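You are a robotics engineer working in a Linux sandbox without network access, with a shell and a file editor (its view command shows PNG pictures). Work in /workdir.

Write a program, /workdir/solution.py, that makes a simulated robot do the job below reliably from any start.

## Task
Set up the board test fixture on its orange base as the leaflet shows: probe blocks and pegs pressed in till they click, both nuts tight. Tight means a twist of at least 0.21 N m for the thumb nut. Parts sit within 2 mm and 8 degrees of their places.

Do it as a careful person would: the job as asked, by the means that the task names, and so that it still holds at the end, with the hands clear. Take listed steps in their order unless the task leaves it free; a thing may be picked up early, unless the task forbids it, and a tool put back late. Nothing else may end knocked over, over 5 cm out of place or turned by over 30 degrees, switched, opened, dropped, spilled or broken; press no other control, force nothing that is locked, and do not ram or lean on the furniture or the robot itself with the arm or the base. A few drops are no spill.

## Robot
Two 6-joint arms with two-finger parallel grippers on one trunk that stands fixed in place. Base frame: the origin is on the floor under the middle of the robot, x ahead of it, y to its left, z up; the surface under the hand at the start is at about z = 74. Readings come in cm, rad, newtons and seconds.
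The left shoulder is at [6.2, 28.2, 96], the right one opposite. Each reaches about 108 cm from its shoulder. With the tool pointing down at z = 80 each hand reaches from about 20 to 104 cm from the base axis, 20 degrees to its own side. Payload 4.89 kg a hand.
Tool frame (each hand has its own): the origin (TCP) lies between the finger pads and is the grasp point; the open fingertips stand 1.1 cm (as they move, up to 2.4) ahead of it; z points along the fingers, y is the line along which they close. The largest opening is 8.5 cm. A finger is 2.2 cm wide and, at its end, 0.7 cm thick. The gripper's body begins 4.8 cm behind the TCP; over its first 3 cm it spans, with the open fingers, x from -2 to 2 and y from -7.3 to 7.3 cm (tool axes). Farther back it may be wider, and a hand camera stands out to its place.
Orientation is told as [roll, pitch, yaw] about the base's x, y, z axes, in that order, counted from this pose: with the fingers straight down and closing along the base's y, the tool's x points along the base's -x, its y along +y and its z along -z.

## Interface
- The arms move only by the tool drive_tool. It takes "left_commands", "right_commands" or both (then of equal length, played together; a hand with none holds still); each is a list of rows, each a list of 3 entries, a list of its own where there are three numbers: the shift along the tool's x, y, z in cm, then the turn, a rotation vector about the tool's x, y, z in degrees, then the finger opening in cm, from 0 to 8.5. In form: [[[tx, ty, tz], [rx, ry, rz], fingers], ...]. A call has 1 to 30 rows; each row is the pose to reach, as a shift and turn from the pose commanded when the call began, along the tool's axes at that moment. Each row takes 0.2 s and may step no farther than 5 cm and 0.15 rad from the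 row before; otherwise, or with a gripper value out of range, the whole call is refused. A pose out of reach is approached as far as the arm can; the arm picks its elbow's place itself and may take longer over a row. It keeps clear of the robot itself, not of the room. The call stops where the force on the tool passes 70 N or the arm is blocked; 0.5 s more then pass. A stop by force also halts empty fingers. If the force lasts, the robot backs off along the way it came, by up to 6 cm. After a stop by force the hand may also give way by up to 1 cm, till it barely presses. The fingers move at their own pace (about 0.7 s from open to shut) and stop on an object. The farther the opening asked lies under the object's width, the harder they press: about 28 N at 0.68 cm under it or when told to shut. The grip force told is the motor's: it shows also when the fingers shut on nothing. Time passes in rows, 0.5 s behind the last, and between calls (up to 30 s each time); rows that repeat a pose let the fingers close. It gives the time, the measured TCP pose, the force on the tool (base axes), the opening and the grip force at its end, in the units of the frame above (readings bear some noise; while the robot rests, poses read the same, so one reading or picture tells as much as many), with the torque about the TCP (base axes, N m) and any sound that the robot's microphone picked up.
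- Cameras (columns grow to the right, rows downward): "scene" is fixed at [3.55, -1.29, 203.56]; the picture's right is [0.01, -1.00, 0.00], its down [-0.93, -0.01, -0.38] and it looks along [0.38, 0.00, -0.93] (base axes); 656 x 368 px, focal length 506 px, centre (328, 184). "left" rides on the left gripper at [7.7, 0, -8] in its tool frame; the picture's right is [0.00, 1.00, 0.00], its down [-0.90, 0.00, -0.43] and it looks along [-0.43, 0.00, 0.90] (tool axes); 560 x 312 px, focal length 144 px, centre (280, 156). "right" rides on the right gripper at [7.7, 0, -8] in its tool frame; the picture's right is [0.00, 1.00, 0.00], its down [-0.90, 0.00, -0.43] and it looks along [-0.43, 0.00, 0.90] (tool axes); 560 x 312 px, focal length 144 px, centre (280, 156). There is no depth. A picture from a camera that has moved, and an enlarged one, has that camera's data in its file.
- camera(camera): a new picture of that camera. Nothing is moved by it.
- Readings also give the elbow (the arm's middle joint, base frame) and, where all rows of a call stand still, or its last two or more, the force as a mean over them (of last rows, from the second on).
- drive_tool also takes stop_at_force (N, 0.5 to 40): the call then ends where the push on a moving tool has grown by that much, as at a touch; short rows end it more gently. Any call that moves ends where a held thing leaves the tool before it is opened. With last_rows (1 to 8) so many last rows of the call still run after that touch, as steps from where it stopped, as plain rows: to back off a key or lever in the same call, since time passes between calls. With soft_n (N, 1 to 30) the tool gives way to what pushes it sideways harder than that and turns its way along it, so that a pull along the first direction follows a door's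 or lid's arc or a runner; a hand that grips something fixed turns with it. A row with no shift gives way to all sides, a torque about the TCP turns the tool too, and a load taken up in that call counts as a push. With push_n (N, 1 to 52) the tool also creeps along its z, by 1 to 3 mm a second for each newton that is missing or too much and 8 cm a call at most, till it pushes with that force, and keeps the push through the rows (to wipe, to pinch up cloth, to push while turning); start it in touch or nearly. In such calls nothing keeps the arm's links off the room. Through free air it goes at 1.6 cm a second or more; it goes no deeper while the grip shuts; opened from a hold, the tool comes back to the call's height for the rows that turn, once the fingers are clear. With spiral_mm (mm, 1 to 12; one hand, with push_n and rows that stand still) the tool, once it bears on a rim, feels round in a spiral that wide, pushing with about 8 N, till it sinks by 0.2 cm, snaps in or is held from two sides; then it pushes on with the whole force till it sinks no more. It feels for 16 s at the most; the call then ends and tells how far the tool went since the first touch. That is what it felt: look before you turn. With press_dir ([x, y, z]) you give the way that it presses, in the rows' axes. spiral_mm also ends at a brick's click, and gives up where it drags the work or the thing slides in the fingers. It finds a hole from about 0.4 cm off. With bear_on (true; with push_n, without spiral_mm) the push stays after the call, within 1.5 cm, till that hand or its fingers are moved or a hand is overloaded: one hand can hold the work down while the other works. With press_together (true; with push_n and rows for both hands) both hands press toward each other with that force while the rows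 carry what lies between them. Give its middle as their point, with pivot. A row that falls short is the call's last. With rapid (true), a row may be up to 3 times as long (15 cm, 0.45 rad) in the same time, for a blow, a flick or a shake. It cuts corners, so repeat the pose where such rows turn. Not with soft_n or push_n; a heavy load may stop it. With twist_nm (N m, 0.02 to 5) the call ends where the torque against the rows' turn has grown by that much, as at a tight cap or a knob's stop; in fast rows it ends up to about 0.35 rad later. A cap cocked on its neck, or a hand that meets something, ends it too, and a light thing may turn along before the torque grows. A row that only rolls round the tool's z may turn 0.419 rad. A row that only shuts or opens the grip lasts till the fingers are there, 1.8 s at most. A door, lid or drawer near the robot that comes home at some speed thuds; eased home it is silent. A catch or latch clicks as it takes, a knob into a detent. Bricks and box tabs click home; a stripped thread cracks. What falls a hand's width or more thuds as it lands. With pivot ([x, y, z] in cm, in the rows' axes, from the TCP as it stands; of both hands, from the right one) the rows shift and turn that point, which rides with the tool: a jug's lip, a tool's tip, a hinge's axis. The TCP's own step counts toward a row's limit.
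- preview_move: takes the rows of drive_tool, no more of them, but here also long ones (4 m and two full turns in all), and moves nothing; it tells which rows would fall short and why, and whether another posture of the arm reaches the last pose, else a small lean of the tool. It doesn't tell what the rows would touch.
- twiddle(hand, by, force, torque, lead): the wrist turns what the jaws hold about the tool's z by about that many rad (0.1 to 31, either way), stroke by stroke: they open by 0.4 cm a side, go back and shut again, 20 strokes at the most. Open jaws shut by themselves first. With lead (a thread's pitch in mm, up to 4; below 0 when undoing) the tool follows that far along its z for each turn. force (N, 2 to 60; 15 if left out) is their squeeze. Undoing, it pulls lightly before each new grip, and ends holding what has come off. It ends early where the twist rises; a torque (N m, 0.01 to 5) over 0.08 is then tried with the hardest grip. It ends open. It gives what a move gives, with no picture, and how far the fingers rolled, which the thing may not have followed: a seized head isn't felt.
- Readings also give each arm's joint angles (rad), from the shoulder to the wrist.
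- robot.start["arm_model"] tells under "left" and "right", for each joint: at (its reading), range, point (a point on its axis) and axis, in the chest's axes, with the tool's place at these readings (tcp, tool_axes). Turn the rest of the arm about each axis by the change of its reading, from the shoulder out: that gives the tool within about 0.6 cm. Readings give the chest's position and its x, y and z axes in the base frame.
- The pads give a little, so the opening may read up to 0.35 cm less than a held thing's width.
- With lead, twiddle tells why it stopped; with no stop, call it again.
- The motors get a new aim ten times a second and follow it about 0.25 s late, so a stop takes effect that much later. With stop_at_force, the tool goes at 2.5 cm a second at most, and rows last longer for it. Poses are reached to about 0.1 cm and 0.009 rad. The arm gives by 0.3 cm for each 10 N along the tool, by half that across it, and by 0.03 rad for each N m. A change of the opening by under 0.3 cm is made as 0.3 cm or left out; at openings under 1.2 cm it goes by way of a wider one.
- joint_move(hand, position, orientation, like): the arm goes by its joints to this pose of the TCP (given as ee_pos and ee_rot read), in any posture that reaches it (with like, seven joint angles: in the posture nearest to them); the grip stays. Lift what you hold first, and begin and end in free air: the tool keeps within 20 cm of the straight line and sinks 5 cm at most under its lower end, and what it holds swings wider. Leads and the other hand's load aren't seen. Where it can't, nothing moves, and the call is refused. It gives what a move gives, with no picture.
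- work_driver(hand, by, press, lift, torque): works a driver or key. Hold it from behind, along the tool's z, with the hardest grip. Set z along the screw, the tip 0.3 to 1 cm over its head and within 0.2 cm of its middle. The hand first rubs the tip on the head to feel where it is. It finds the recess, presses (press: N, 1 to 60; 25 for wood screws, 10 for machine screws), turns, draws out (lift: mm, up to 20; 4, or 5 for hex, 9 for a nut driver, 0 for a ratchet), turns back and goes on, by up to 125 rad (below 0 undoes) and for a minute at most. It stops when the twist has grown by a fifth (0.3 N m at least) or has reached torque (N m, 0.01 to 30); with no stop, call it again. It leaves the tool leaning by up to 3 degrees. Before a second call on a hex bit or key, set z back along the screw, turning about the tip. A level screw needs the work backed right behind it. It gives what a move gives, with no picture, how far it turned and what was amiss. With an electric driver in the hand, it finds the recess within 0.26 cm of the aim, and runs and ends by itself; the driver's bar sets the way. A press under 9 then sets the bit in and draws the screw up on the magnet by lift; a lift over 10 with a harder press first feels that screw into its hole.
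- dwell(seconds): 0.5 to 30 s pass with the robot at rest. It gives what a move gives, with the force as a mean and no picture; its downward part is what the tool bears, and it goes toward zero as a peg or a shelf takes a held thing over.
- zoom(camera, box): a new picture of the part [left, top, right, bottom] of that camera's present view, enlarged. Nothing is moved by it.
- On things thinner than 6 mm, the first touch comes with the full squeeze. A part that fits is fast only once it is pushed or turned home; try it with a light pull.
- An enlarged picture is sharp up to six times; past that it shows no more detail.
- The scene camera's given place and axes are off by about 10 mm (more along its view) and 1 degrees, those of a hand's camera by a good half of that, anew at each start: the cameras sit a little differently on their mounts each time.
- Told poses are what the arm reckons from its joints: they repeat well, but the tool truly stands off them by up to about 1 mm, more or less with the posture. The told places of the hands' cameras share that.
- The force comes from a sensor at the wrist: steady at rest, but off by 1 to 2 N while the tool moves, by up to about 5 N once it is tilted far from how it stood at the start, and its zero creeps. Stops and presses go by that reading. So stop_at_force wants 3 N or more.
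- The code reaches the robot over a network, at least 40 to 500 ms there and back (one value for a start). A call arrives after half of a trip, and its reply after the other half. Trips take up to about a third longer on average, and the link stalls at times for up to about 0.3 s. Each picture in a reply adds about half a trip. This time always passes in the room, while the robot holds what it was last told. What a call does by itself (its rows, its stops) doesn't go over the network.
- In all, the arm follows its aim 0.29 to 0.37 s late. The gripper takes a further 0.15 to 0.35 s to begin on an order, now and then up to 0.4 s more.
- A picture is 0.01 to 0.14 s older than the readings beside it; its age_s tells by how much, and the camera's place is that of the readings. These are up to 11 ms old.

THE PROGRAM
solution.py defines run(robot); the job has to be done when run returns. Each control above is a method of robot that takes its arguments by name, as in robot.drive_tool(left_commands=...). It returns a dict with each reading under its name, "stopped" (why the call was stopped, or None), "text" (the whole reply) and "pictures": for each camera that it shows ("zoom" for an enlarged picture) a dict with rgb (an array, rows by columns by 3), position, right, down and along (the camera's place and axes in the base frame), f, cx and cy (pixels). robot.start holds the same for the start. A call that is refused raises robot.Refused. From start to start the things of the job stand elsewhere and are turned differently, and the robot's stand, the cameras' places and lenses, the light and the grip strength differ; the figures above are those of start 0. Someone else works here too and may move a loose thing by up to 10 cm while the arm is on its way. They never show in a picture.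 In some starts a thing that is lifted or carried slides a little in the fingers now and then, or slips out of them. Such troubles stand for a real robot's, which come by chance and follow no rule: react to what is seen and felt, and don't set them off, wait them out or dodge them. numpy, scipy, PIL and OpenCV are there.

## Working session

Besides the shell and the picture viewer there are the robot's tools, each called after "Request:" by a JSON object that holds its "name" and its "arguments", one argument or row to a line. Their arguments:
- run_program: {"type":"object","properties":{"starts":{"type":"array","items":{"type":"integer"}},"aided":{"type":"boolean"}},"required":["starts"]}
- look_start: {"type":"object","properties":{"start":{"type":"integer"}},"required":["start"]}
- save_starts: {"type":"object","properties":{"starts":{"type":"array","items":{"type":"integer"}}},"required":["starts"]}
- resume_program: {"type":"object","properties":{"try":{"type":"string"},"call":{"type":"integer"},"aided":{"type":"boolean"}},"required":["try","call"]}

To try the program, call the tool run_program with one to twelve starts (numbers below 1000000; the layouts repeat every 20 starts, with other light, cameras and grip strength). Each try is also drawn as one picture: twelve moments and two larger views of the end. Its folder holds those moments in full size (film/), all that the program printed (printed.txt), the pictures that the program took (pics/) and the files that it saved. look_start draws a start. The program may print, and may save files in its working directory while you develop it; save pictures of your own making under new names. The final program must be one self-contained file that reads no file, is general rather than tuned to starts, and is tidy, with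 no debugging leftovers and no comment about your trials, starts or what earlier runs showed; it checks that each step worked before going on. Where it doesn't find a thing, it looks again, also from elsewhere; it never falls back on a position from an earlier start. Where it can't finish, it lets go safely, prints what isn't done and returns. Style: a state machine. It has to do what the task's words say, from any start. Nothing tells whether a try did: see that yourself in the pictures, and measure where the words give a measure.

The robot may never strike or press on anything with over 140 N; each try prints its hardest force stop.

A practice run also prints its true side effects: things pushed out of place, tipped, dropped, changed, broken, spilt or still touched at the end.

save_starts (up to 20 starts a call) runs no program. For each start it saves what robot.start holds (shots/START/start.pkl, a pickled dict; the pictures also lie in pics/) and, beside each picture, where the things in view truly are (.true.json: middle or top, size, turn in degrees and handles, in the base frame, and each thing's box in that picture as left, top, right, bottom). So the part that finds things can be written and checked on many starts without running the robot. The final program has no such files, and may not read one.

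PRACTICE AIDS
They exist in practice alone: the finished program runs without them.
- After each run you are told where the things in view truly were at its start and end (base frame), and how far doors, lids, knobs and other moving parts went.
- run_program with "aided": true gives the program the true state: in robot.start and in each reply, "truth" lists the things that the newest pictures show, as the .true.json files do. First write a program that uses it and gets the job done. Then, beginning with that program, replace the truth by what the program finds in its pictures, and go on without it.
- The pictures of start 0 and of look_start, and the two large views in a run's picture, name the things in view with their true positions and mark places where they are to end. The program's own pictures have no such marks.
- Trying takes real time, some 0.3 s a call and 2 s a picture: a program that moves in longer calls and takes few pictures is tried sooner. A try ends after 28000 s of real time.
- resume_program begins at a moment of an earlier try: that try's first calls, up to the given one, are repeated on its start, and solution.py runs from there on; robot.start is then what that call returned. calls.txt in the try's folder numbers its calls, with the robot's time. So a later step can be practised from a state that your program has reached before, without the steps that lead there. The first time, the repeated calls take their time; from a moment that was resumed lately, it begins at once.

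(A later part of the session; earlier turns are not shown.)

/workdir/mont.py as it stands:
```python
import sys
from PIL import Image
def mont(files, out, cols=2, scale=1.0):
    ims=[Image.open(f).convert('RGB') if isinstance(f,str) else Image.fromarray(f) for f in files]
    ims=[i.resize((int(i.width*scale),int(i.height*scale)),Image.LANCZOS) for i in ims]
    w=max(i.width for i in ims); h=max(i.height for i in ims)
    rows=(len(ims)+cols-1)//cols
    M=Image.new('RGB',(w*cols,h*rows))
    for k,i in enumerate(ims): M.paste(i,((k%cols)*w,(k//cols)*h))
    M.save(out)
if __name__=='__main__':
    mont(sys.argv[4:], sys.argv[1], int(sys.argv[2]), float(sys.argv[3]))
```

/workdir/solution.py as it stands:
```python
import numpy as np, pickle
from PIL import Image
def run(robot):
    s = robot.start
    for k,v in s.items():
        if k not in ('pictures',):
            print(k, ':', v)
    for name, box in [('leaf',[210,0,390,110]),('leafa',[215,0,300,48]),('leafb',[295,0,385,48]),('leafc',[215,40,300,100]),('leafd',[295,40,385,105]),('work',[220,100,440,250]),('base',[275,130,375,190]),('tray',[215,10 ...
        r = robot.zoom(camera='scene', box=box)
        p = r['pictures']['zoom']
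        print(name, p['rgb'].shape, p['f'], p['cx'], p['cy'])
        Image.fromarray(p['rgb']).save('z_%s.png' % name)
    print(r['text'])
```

View /workdir/v/a.png

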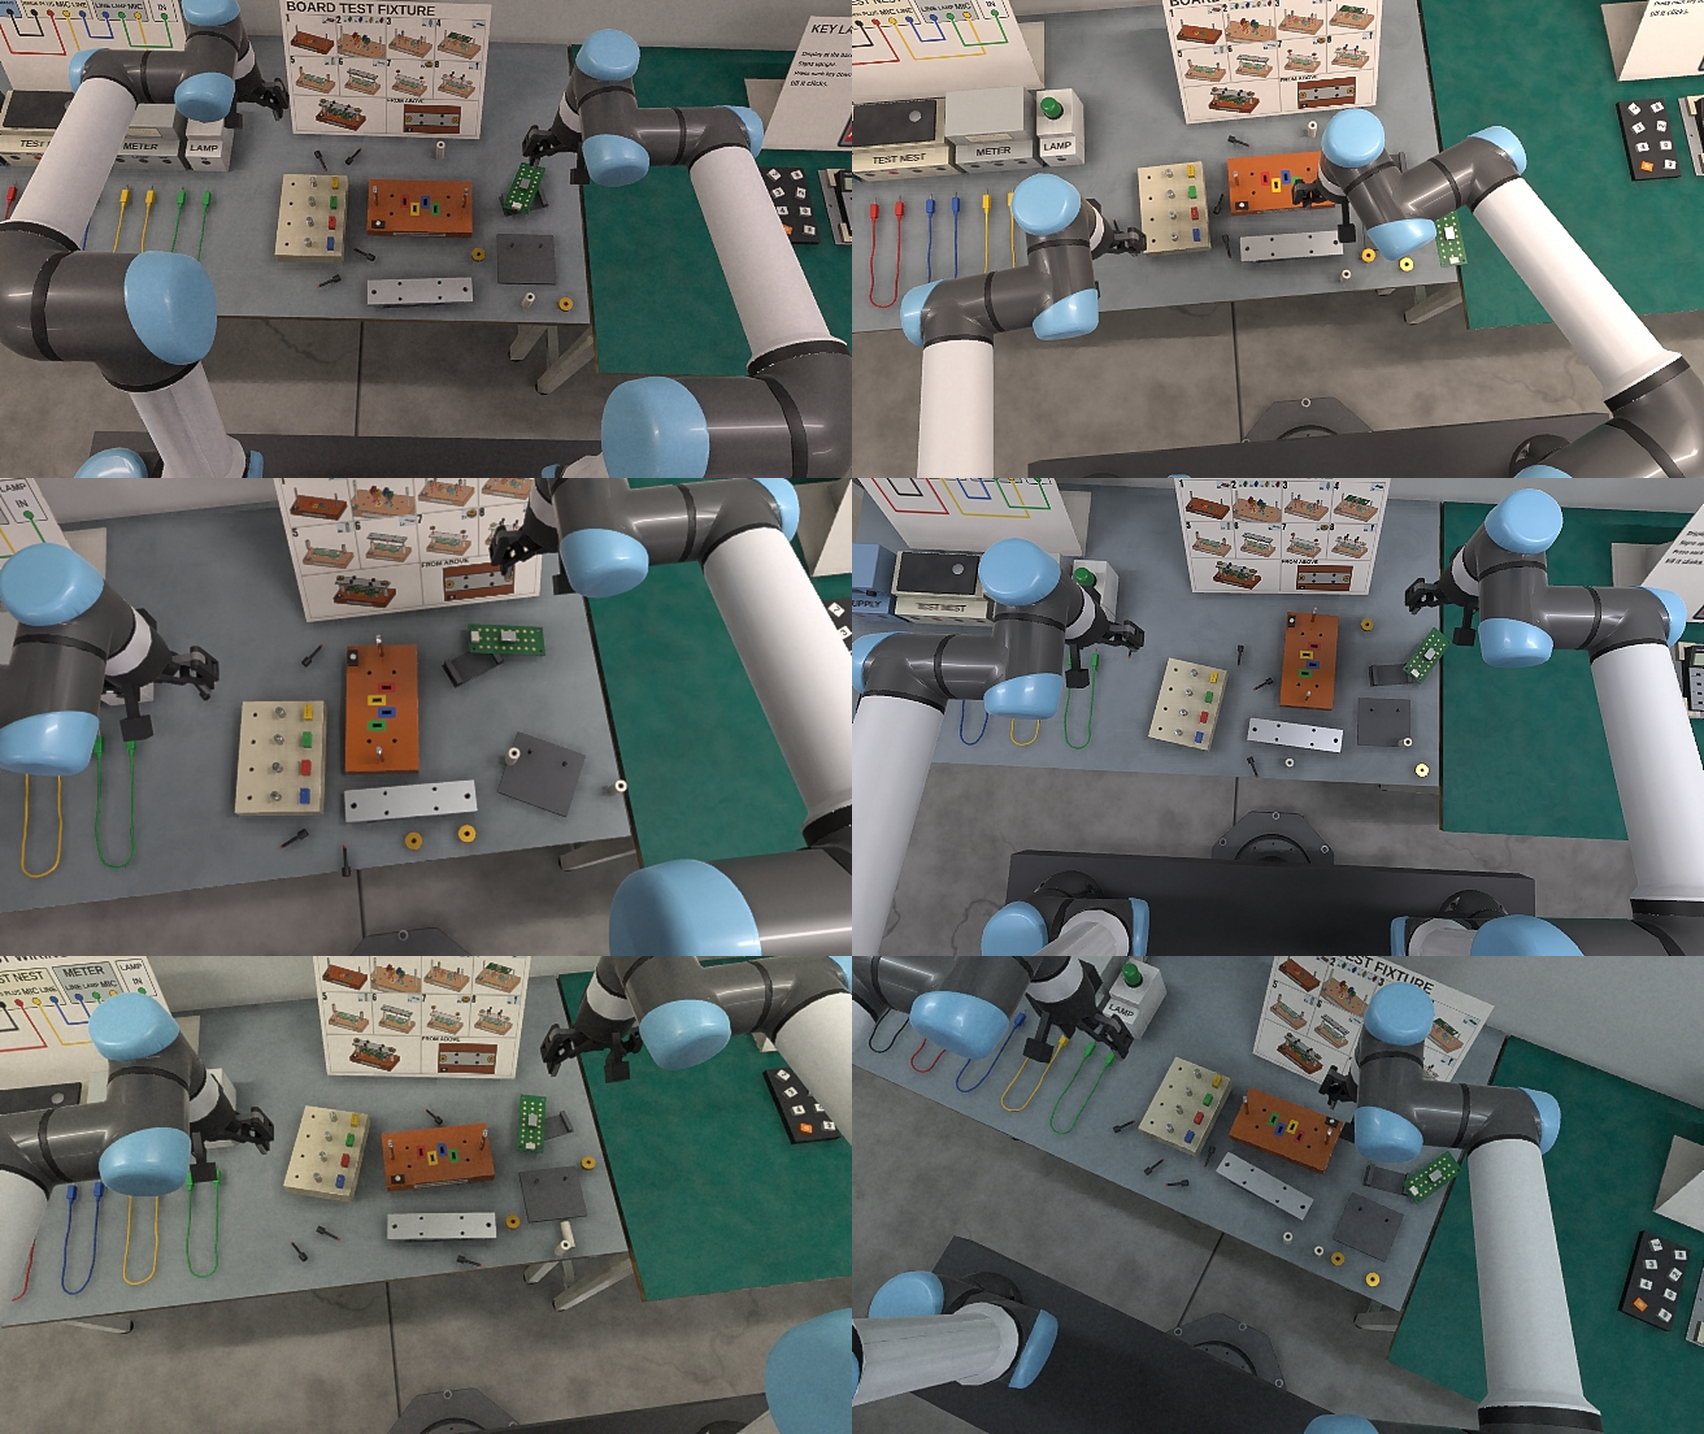

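View /workdir/v/b.png

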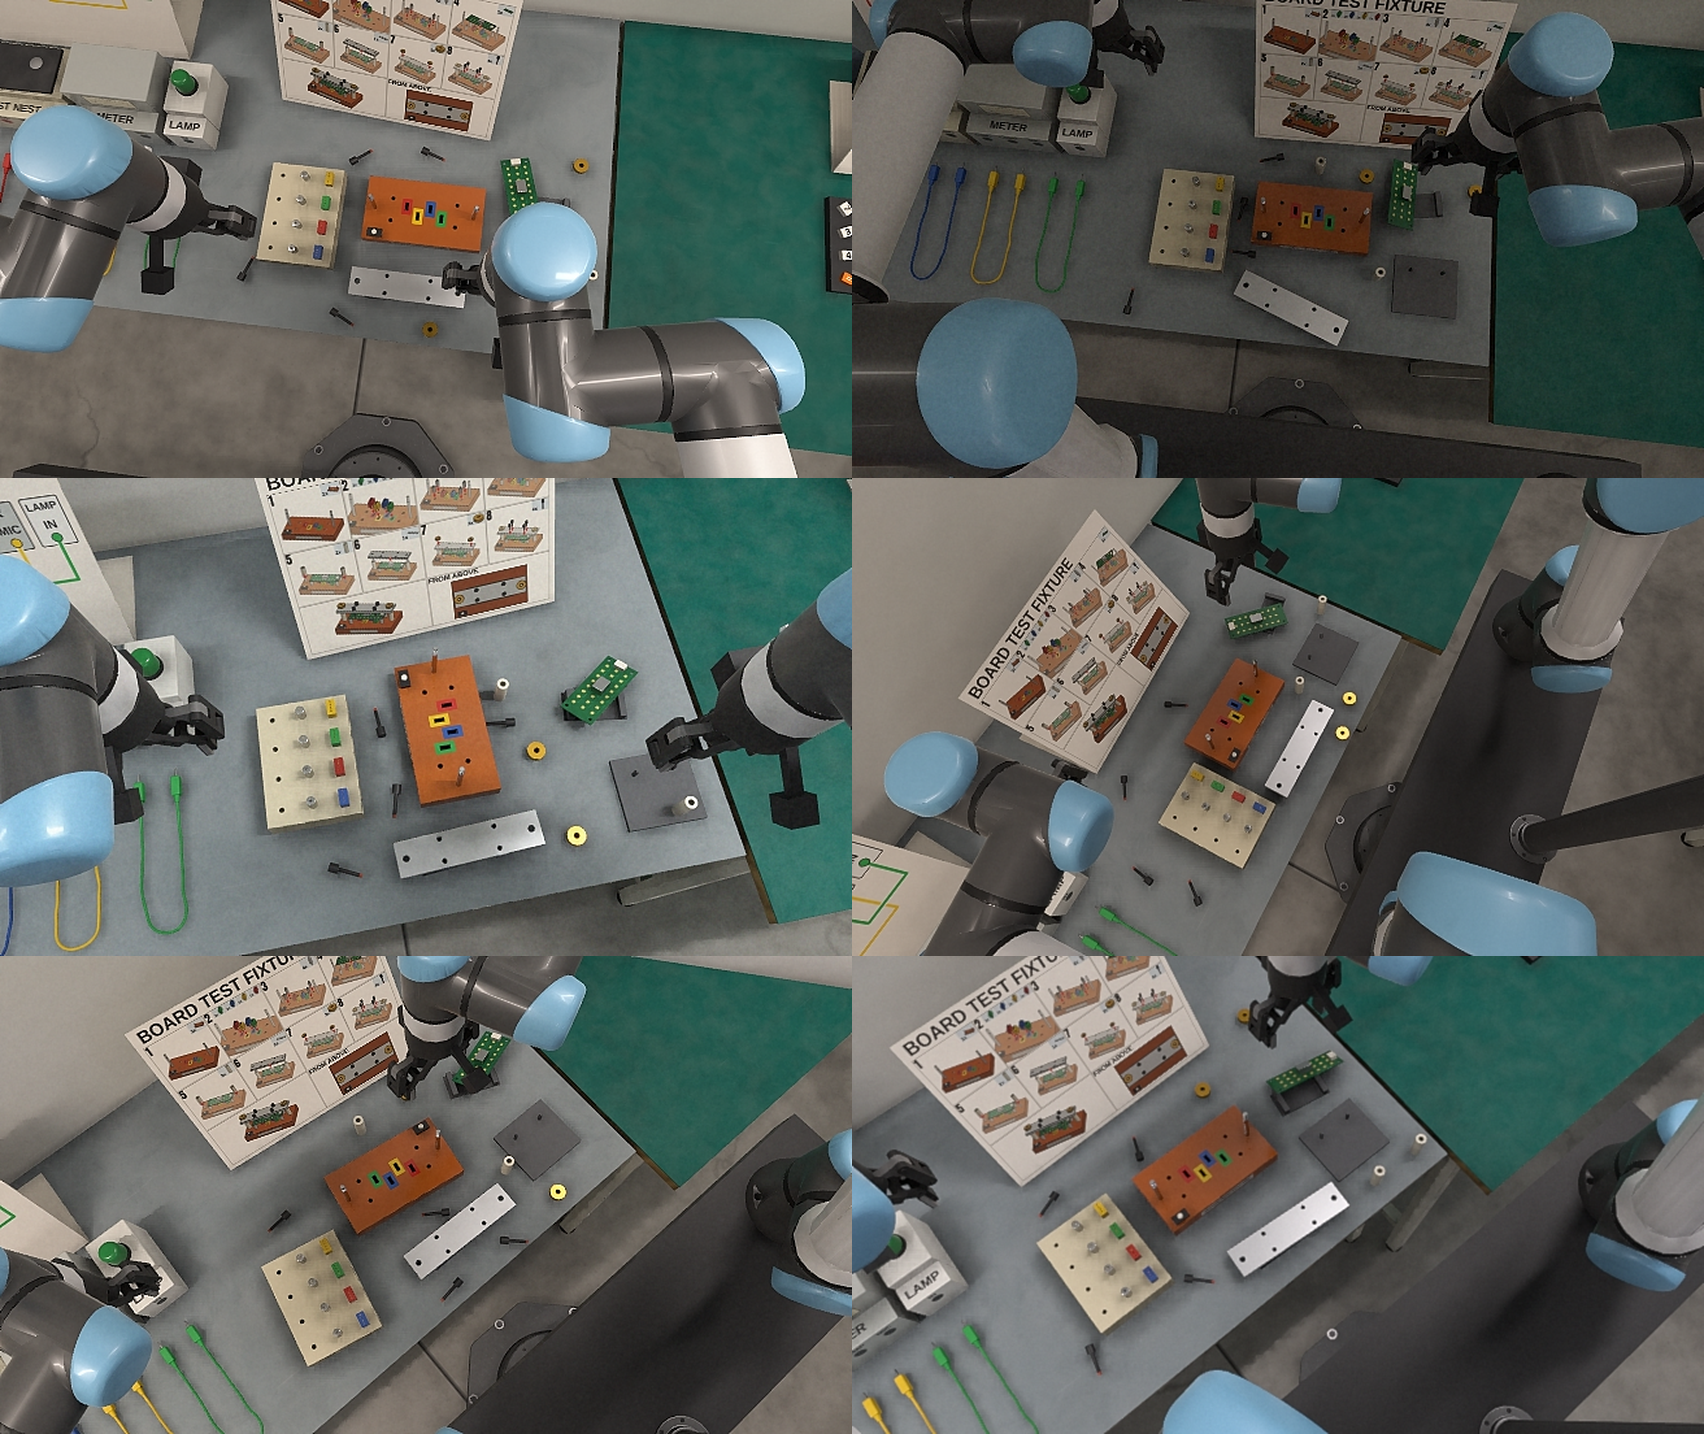

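View /workdir/v/c.png

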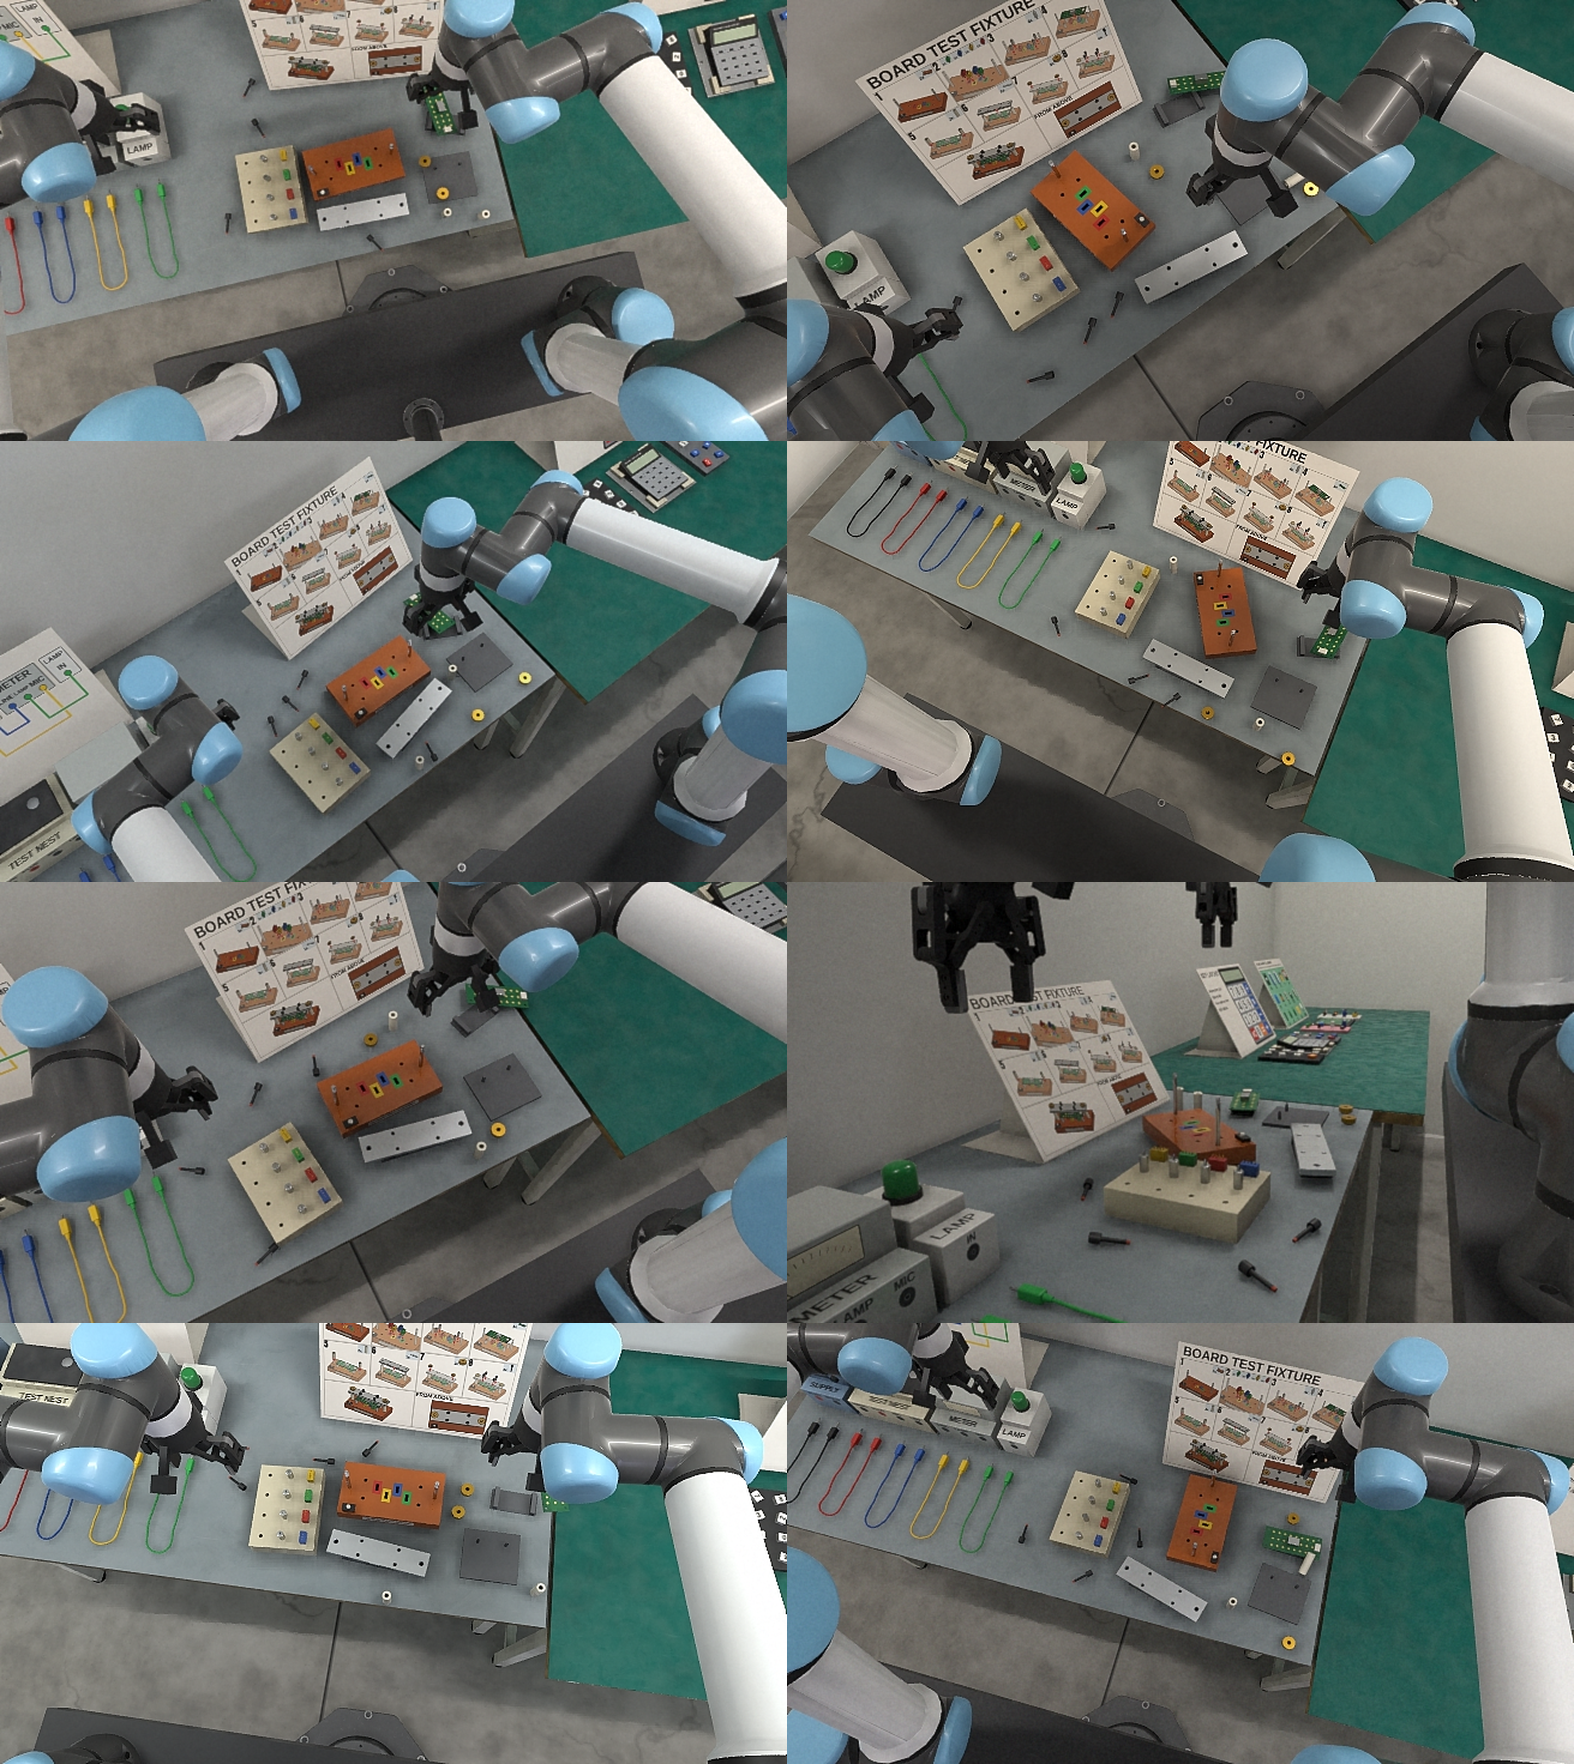

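```bash
cd /workdir
cat > explib.py << 'EOF'
import numpy as np, pickle, time
from scipy.spatial.transform import Rotation as Rot
R0=np.diag([-1.,1.,-1.])
def rpy2R(r): return Rot.from_euler('xyz',r).as_matrix()@R0
def Rd(roll=0,pitch=0,yaw=0): return rpy2R(np.radians([roll,pitch,yaw]))
class X:
    def __init__(s,robot):
        s.r=robot; s.last=robot.start; s.log=[]
        s.p={h:np.array(s.last[h+'_ee_pos']) for h in('left','right')}
        s.R={h:rpy2R(s.last[h+'_ee_rot']) for h in('left','right')}
        s.w={h:8.5 for h in('left','right')}
    def go(s,h,p,R=None,w=None,step=3.0,hold=0,**kw):
        p=np.array(p,float); R=s.R[h] if R is None else R
        w=s.w[h] if w is None else w
        p0,Ra=s.p[h],s.R[h]
        rv=Rot.from_matrix(Ra.T@R).as_rotvec(); d=Ra.T@(p-p0)
        n=int(max(1,np.ceil(np.linalg.norm(d)/step),np.ceil(np.linalg.norm(rv)/0.14)))
        rows=[[list(d*k/n),list(np.degrees(rv*k/n)),w] for k in range(1,n+1)]
        rows+= [rows[-1]]*hold
        t=time.time()
        r=s.r.drive_tool(**{h+'_commands':rows},**kw)
        s.last=r; s.w[h]=w
        s.p[h],s.R[h]=p,R
        if r['stopped'] or 'push_n' in kw:
            s.p[h],s.R[h]=np.array(r[h+'_ee_pos']),rpy2R(r[h+'_ee_rot'])
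        print('go',h,np.round(p,2),'->',r[h+'_ee_pos'],r[h+'_ee_rot'],'F',r[h+'_wrist_force'],'w',r[h+'_width'],r[h+'_grasp_force'],'t',r['clock'],r['stopped'],list(r['pictures']),'%.1fs'%(time.time()-t))
        return r
    def shot(s,h,name,box=None):
        t=time.time()
        r=s.r.camera(camera=h) if box is None else s.r.zoom(camera=h,box=box)
        pic=dict(r['pictures'][h if box is None else 'zoom'])
        pic['name']=name; pic['hand']=h; pic['box']=box
        for k in ('left','right'):
            pic[k+'_pos']=s.last[k+'_ee_pos']; pic[k+'_rot']=s.last[k+'_ee_rot']; pic[k+'_w']=s.last[k+'_width']
        s.log.append(pic)
        print('shot',name,pic['rgb'].shape,pic['f'],pic['cx'],pic['cy'],pic['position'],'%.1fs'%(time.time()-t),list(r.keys()))
        return pic
    def save(s): pickle.dump(s.log,open('log.pkl','wb'))
EOF
cat > e1.py << 'EOF'
def run(robot):
    x=X(robot)
    r=x.go('right',[66,-2,98],Rd())
    print(r['text']); print(r.keys())
    x.shot('right','a0')
    r=x.go('right',[66,-2,98],Rd(),hold=2); print(r['text'])
    x.shot('right','a1')
    x.shot('right','a2',[190,70,370,170])
    x.shot('right','a3',[230,100,323,152])
    x.shot('right','a4',[230,100,280,150])
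    x.go('right',[64,-2,94],Rd(0,0,90),hold=2)
    x.shot('right','b0')
    x.go('right',[62,-2,94],Rd(0,0,-90),hold=2) if False else None
    x.go('right',[62,-2,94],Rd(0,0,0),w=0,hold=4)
    x.shot('right','c0')
    x.shot('right','c1',[210,150,350,230])
    x.go('right',[62,-2,94],Rd(0,0,0),w=3,hold=4)
    x.shot('right','c2')
    x.go('left',[60,36,100],Rd(0,0,0))
    x.go('left',[60,26,103],Rd(-70,0,0),hold=2)
    x.shot('left','d0')
    x.save()
EOF
cat explib.py e1.py > solution.py
```

```text
(no output)
```

Request:
{"name": "run_program", "arguments": {
  "starts": [0]
}}

```text
start 0: the program ran to its end; ended at 20 s after 17 calls; force stops 0; side effects: none; picture: runs/003_start0/film.png
truly, at the start (base frame, cm): fixture base middle [63.7, -2.0, 79.6], turned -90.0 degrees; support post middle [53.8, 20.5, 79.0], turned -90.0 degrees; support post middle [58.4, 20.5, 79.0], turned -90.0 degrees; support post middle [63.0, 20.5, 79.0], turned -90.0 degrees; support post middle [67.6, 20.5, 79.0], turned -90.0 degrees; main board middle [69.5, -24.6, 76.4], turned 158.0 degrees; pressure bridge middle [44.9, -2.3, 76.3], turned -87.0 degrees; spacer sleeve middle [77.4, -6.2, 76.6], turned -59.0 degrees; spacer sleeve middle [43.4, -24.1, 76.6], turned 101.0 degrees; blue probe block middle [53.8, 16.0, 78.7], turned -90.0 degrees; red probe block middle [58.4, 16.0, 78.7], turned -90.0 degrees; green probe block middle [63.0, 16.0, 78.7], turned -90.0 degrees; yellow probe block middle [67.6, 16.0, 78.7], turned -90.0 degrees; pressure peg middle [53.5, 9.5, 74.6], turned 61.0 degrees; pressure peg middle [47.1, 16.4, 74.6], turned 114.0 degrees; pressure peg middle [75.2, 20.0, 74.6], turned -150.0 degrees
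truly, at the end (base frame, cm): fixture base middle [63.7, -2.0, 79.6], turned -90.0 degrees; support post middle [53.8, 20.5, 79.0], turned -90.0 degrees; support post middle [58.4, 20.5, 79.0], turned -90.0 degrees; support post middle [63.0, 20.5, 79.0], turned -90.0 degrees; support post middle [67.6, 20.5, 79.0], turned -90.0 degrees; main board middle [69.5, -24.6, 76.4], turned 158.0 degrees; pressure bridge middle [44.9, -2.3, 76.3], turned -87.0 degrees; spacer sleeve middle [77.4, -6.2, 76.6], turned -59.0 degrees; spacer sleeve middle [43.4, -24.1, 76.6], turned 101.0 degrees; blue probe block middle [53.8, 16.0, 78.7], turned -90.0 degrees; red probe block middle [58.4, 16.0, 78.7], turned -90.0 degrees; green probe block middle [63.0, 16.0, 78.7], turned -90.0 degrees; yellow probe block middle [67.6, 16.0, 78.7], turned -90.0 degrees; pressure peg middle [53.5, 9.5, 74.6], turned 61.0 degrees; pressure peg middle [47.1, 16.4, 74.6], turned 114.0 degrees; pressure peg middle [75.2, 20.0, 74.6], turned -150.0 degrees
t: [0.0, 0.0, 0.0]
left_wrist_force: [-0.2, 0.3, -0.3]
left_mean force: [-0.07, 0.15, -0.25]
left_ft_torque: [-0.03, -0.02, 0.01]
left_width: 8.52
left_grasp_force: 0.0
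left_joint angles: [-0.012, 0.422, 0.0, 1.44, 1.864, 1.571, -0.012]
left_elbow: [23.4, 41.49, 134.8]
right_ee_pos: [65.96, -2.07, 97.99]
right_ee_rot: [0.0, -0.002, 0.0]
right_wrist_force: [-0.4, -0.6, 0.2]
right_mean force: [-0.15, -0.4, 0.44]
right_ft_torque: [0.1, -0.06, 0.02]
right_width: 8.52
right_grasp_force: 0.0
right_joint angles: [0.401, 0.565, 0.0, 1.255, 1.822, 1.571, 0.401]
right_elbow: [26.7, -32.49, 131.9]
right joints allow a turn about the tool's z of: [2.618, -3.316]
chest position: [0.01, -0.01, 96.0]
chest axes: [[1.0, 0.0, 0.0], [0.0, 1.0, 0.0], [0.0, 0.0, 1.0]]
shot a1 (312, 560, 3) 143.6 280.0 156.0 [ 58.32  -2.08 106.08] 0.5s ['stopped', 'text', 'taken', 'pictures']
shot a2 (312, 560, 3) 446.9 280.0 268.0 [ 58.32  -2.08 106.08] 0.5s ['stopped', 'text', '3.11 times; it has an f, cx and cy of its own', 'pictures']
shot a3 (312, 560, 3) 861.8 301.0 336.0 [ 58.32  -2.08 106.08] 0.5s ['stopped', 'text', '6.00 times; it has an f, cx and cy of its own', 'pictures']
shot a4 (312, 560, 3) 896.3 436.0 349.4 [ 58.32  -2.08 106.08] 0.4s ['stopped', 'text', '6.24 times; it has an f, cx and cy of its own', 'pictures']
go right [64. -2. 94.] -> [64.03, -1.98, 94.0] [0.002, 0.002, 1.571] F [-0.3, 0.2, 0.4] w 8.52 0.0 t 8.5 None [] 1.7s
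shot b0 (312, 560, 3) 143.6 280.0 156.0 [ 64.09  -9.7  102.11] 0.7s ['stopped', 'text', 'taken', 'pictures']
go right [62. -2. 94.] -> [61.96, -2.01, 93.97] [0.002, -0.002, 0.0] F [0.3, -0.6, 1.0] w 0.0 20.3 t 12.7 None [] 2.4s
shot c0 (312, 560, 3) 143.6 280.0 156.0 [ 54.29  -2.07 102.08] 0.5s ['stopped', 'text', 'taken', 'pictures']
shot c1 (312, 560, 3) 560.2 280.0 23.4 [ 54.29  -2.07 102.08] 0.4s ['stopped', 'text', '3.90 times; it has an f, cx and cy of its own', 'pictures']
go right [62. -2. 94.] -> [61.96, -2.01, 93.96] [0.002, -0.002, 0.0] F [0.3, -0.3, 0.7] w 3.0 0.1 t 15.2 None [] 1.0s
shot c2 (312, 560, 3) 143.6 280.0 156.0 [ 54.29  -2.07 102.08] 0.6s ['stopped', 'text', 'taken', 'pictures']
go left [ 60.  36. 100.] -> [60.0, 35.99, 99.95] [-0.002, -0.004, 0.0] F [-0.4, -0.2, -0.3] w 8.52 0.0 t 17.2 None [] 1.1s
go left [ 60.  26. 103.] -> [60.02, 25.98, 103.01] [-1.22, -0.002, 0.002] F [0.6, 1.0, 2.7] w 8.52 0.0 t 20.2 None [] 1.4s
shot d0 (312, 560, 3) 143.6 280.0 156.0 [ 52.32  33.48 105.81] 0.5s ['stopped', 'text', 'taken', 'pictures']
```

```bash
cd /workdir; head -c 1500 runs/003_start0/printed.txt; cat > show.py << 'EOF'
import sys,pickle,numpy as np,cv2
from mont import mont
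log=pickle.load(open(sys.argv[1]+'/log.pkl','rb'))
cols=int(sys.argv[2]); sc=float(sys.argv[3]); names=sys.argv[4:]
ims=[]
for p in log:
    if not names or any(p['name']==n or (n.endswith('*') and p['name'].startswith(n[:-1])) for n in names):
        im=np.array(p['rgb']).copy(); cv2.putText(im,p['name'],(3,12),0,0.45,(255,255,0),1); ims.append(im)
mont(ims,'v/a.png',cols,sc)
EOF
python3 show.py runs/003_start0 3 1.0 a1 a2 a3 a4 b0 c0 c1 c2 d0
```

```text
go right [66. -2. 98.] -> [65.95, -2.03, 97.96] [-0.002, 0.0, 0.0] F [-0.1, -0.2, 0.4] w 8.52 0.0 t 2.6 None [] 1.3s
clock: 2.6
left_ee_pos: [71.14, 29.45, 99.26]
left_ee_rot: [0.0, 0.0, 0.0]
left_wrist_force: [-0.1, 0.2, -0.5]
left_ft_torque: [-0.01, -0.01, 0.01]
left_width: 8.52
left_grasp_force: 0.0
left_joint angles: [-0.012, 0.422, 0.0, 1.44, 1.864, 1.571, -0.012]
left_elbow: [23.4, 41.49, 134.8]
right_ee_pos: [65.95, -2.03, 97.96]
right_ee_rot: [-0.002, 0.0, 0.0]
right_wrist_force: [-0.1, -0.2, 0.4]
right_ft_torque: [0.05, -0.03, 0.02]
right_width: 8.52
right_grasp_force: 0.0
right_joint angles: [0.401, 0.567, 0.0, 1.251, 1.819, 1.573, 0.401]
right_elbow: [26.8, -32.4, 131.79]
right joints allow a turn about the tool's z of: [2.618, -3.316]
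chest position: [0.01, 0.0, 96.0]
chest axes: [[1.0, 0.0001, 0.0], [-0.0001, 1.0, -0.0001], [0.0, 0.0001, 1.0]]
dict_keys(['stopped', 'text', 'clock', 'left_ee_pos', 'left_ee_rot', 'left_wrist_force', 'left_ft_torque', 'left_width', 'left_grasp_force', 'left_joint angles', 'left_elbow', 'right_ee_pos', 'right_ee_rot', 'right_wrist_force', 'right_ft_torque', 'right_width', 'right_grasp_force', 'right_joint angles', 'right_elbow', "right joints allow a turn about the tool's z of", 'chest position', 'chest axes', 'pictures'])
shot a0 (312, 560, 3) 143.6 280.0 156.0 [ 58.32  -2.03 106.06] 0.5s ['stopped', 'text', 'taken', 'pictures']
go right [66. -2. 98.] -> [65.96, -2.07, 97.99] [0.0, -0.002, 0.0] F [-0.4, -0.6, 0.2] w 8.52 0.0 t 4.2 N
```

View /workdir/v/a.png

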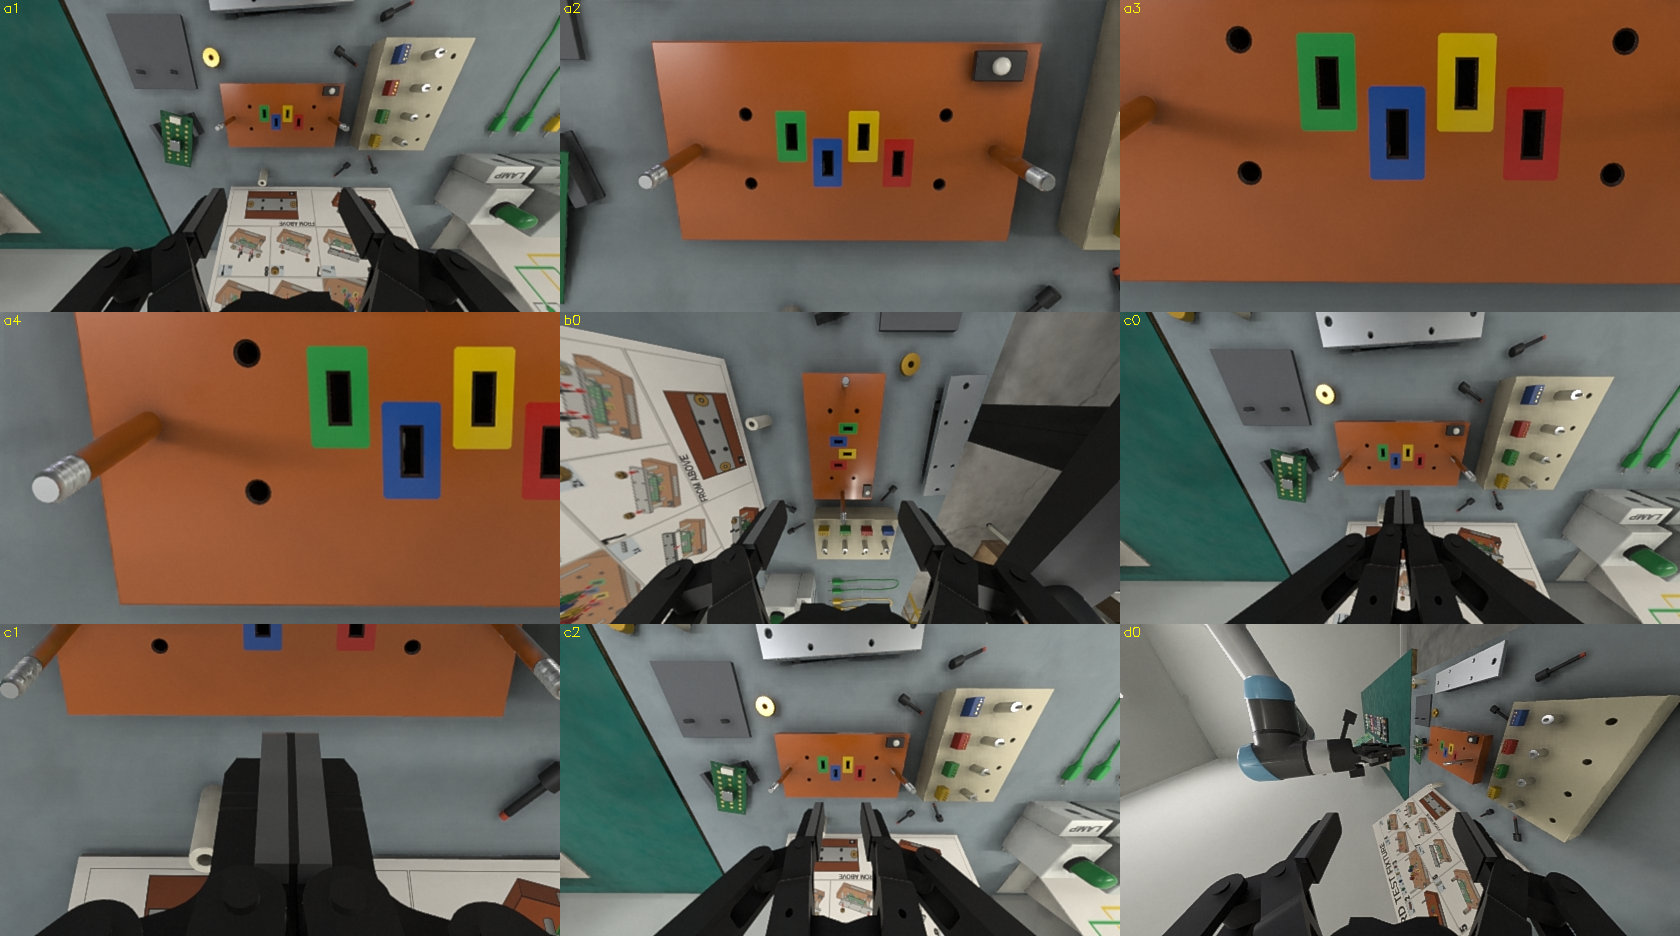

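```bash
cd /workdir; cat >> explib.py << 'EOF'
CP=np.array([7.7,0,-8.07]); CR=np.array([[0,1,0],[-0.9029,0,-0.4298],[-0.4298,0,0.9029]]).T
def proj(x,h,P):
    p=np.array(x.last[h+'_ee_pos']); R=rpy2R(x.last[h+'_ee_rot'])
    q=(np.atleast_2d(P)-(p+R@CP))@(R@CR)
    return q[:,:2]/q[:,2:]*143.6+[280,156]
def zoomat(x,h,name,P,z=6):
    u,v=proj(x,h,P)[0]; w,hh=560/z/2,312/z/2
    u=np.clip(u,w,560-w); v=np.clip(v,hh,312-hh)
    return x.shot(h,name,[int(round(u-w)),int(round(v-hh)),int(round(u-w))+int(round(2*w)),int(round(v-hh))+int(round(2*hh))])
def view(x,h,T,R,d,ray=(0,-0.2,1)):
    ray=np.array(ray,float); ray/=np.linalg.norm(ray)
    return x.go(h,np.array(T)-d*(R@CR@ray)-R@CP,R,step=4)
EOF
cat > e1.py << 'EOF'
def run(robot):
    x=X(robot)
    B=np.array([63.7,-2,77.2])
    for h,park in (('right',[55,-30,105]),('left',[55,32,105])):
        k=0
        for (r,p,y,d) in [(0,0,0,22),(0,0,60,22),(0,0,-60,22),(0,0,120 if h=='right' else -120,24),(0,20,0,24),(20,0,0,24),(-20,0,0,24),(0,-15,0,24),(0,0,0,32)]:
            view(x,h,B,Rd(r,p,y),d)
            zoomat(x,h,f'{h[0]}cal{k}',B,4.5); zoomat(x,h,f'{h[0]}wide{k}',B,2.2); k+=1
        x.go(h,park,Rd(),step=4)
    h='left'
    for nm,T in [('blk',[56,16,79]),('post',[56,20.5,79]),('peg',[47.1,16.4,74.6])]:
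        for k,(r,p,y,d) in enumerate([(0,20,0,20),(0,-25,0,18),(25,0,90,18)]):
            if nm!='peg' and k==0: d=22
            view(x,h,T,Rd(r,p,y),d); zoomat(x,h,f'{nm}{k}',T,6)
            if nm=='post': zoomat(x,h,f'tray{k}',[60.7,20.5,78],2)
        x.go(h,x.p[h]+[0,0,5],Rd())
    x.go(h,[55,32,105],Rd(),step=4)
    h='right'
    for nm,T,z,d0 in [('board',[69.5,-24.6,76.4],3.5,20),('nut',[54,-14.2,74.6],6,19),('slv',[43.4,-24.1,77],6,21),('plate',[53,-24,75],3.5,22),('brg',[44.9,-2.3,76.3],2.2,22)]:
        for k,(r,p,y,d) in enumerate([(0,15,0,d0),(0,-25,0,d0),(25,0,90,d0)]):
            view(x,h,T,Rd(r,p,y),d); zoomat(x,h,f'{nm}{k}',T,z)
        x.go(h,x.p[h]+[0,0,5],Rd())
    x.go('right',[55,-12,100],Rd(),step=4)
    x.go('left',[60,28,100],Rd(-80,0,0),step=4)
    for k,(y,w) in enumerate([(0,8.5),(90,8.5),(90,4),(90,2),(90,0.0)]):
        x.go('right',[55,-12,100],Rd(0,0,y),w=w,hold=4)
        zoomat(x,'left',f'grip{k}',[55,-12,104],5)
        if k<2: zoomat(x,'left',f'arm{k}',[55,-12,112],2.5)
    x.save()
EOF
cat explib.py e1.py | sed 's/^        print(.go.,/        if r["stopped"]: print("go",/; s/^        print(.shot.*//' > solution.py
```

```text
(no output)
```

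Request:
{"name": "run_program", "arguments": {
  "starts": [0]
}}

```text
start 0: the program ran to its end; ended at 166 s after 130 calls; force stops 0; side effects: none; picture: runs/004_start0/film.png
truly, at the start (base frame, cm): fixture base middle [63.7, -2.0, 79.6], turned -90.0 degrees; support post middle [53.8, 20.5, 79.0], turned -90.0 degrees; support post middle [58.4, 20.5, 79.0], turned -90.0 degrees; support post middle [63.0, 20.5, 79.0], turned -90.0 degrees; support post middle [67.6, 20.5, 79.0], turned -90.0 degrees; main board middle [69.5, -24.6, 76.4], turned 158.0 degrees; pressure bridge middle [44.9, -2.3, 76.3], turned -87.0 degrees; spacer sleeve middle [77.4, -6.2, 76.6], turned -59.0 degrees; spacer sleeve middle [43.4, -24.1, 76.6], turned 101.0 degrees; blue probe block middle [53.8, 16.0, 78.7], turned -90.0 degrees; red probe block middle [58.4, 16.0, 78.7], turned -90.0 degrees; green probe block middle [63.0, 16.0, 78.7], turned -90.0 degrees; yellow probe block middle [67.6, 16.0, 78.7], turned -90.0 degrees; pressure peg middle [53.5, 9.5, 74.6], turned 61.0 degrees; pressure peg middle [47.1, 16.4, 74.6], turned 114.0 degrees; pressure peg middle [75.2, 20.0, 74.6], turned -150.0 degrees
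truly, at the end (base frame, cm): fixture base middle [64.2, -1.2, 79.6], turned -88.0 degrees; support post middle [53.8, 20.5, 79.0], turned -90.0 degrees; support post middle [58.4, 20.5, 79.0], turned -90.0 degrees; support post middle [63.0, 20.5, 79.0], turned -90.0 degrees; support post middle [67.6, 20.5, 79.0], turned -90.0 degrees; main board middle [69.5, -24.6, 76.4], turned 158.0 degrees; pressure bridge middle [44.9, -2.3, 76.3], turned -87.0 degrees; spacer sleeve middle [77.4, -6.2, 76.6], turned -59.0 degrees; spacer sleeve middle [43.4, -24.1, 76.6], turned 101.0 degrees; blue probe block middle [53.8, 16.0, 78.7], turned -90.0 degrees; red probe block middle [58.4, 16.0, 78.7], turned -90.0 degrees; green probe block middle [63.0, 16.0, 78.7], turned -90.0 degrees; yellow probe block middle [67.6, 16.0, 78.7], turned -90.0 degrees; pressure peg middle [53.5, 9.5, 74.6], turned 61.0 degrees; pressure peg middle [47.1, 16.4, 74.6], turned 114.0 degrees; pressure peg middle [75.2, 20.0, 74.6], turned -150.0 degrees
```

```bash
cd /workdir; cat runs/004_start0/printed.txt | head; python3 show.py runs/004_start0 3 1.0 blk* post* tray* peg*; cp v/a.png v/b.png;  python3 show.py runs/004_start0 3 1.0 board* nut* slv* plate* brg*; cp v/a.png v/c.png; python3 show.py runs/004_start0 3 1.0 grip* arm* rcal0 lcal3
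```

```text
(no output)
```

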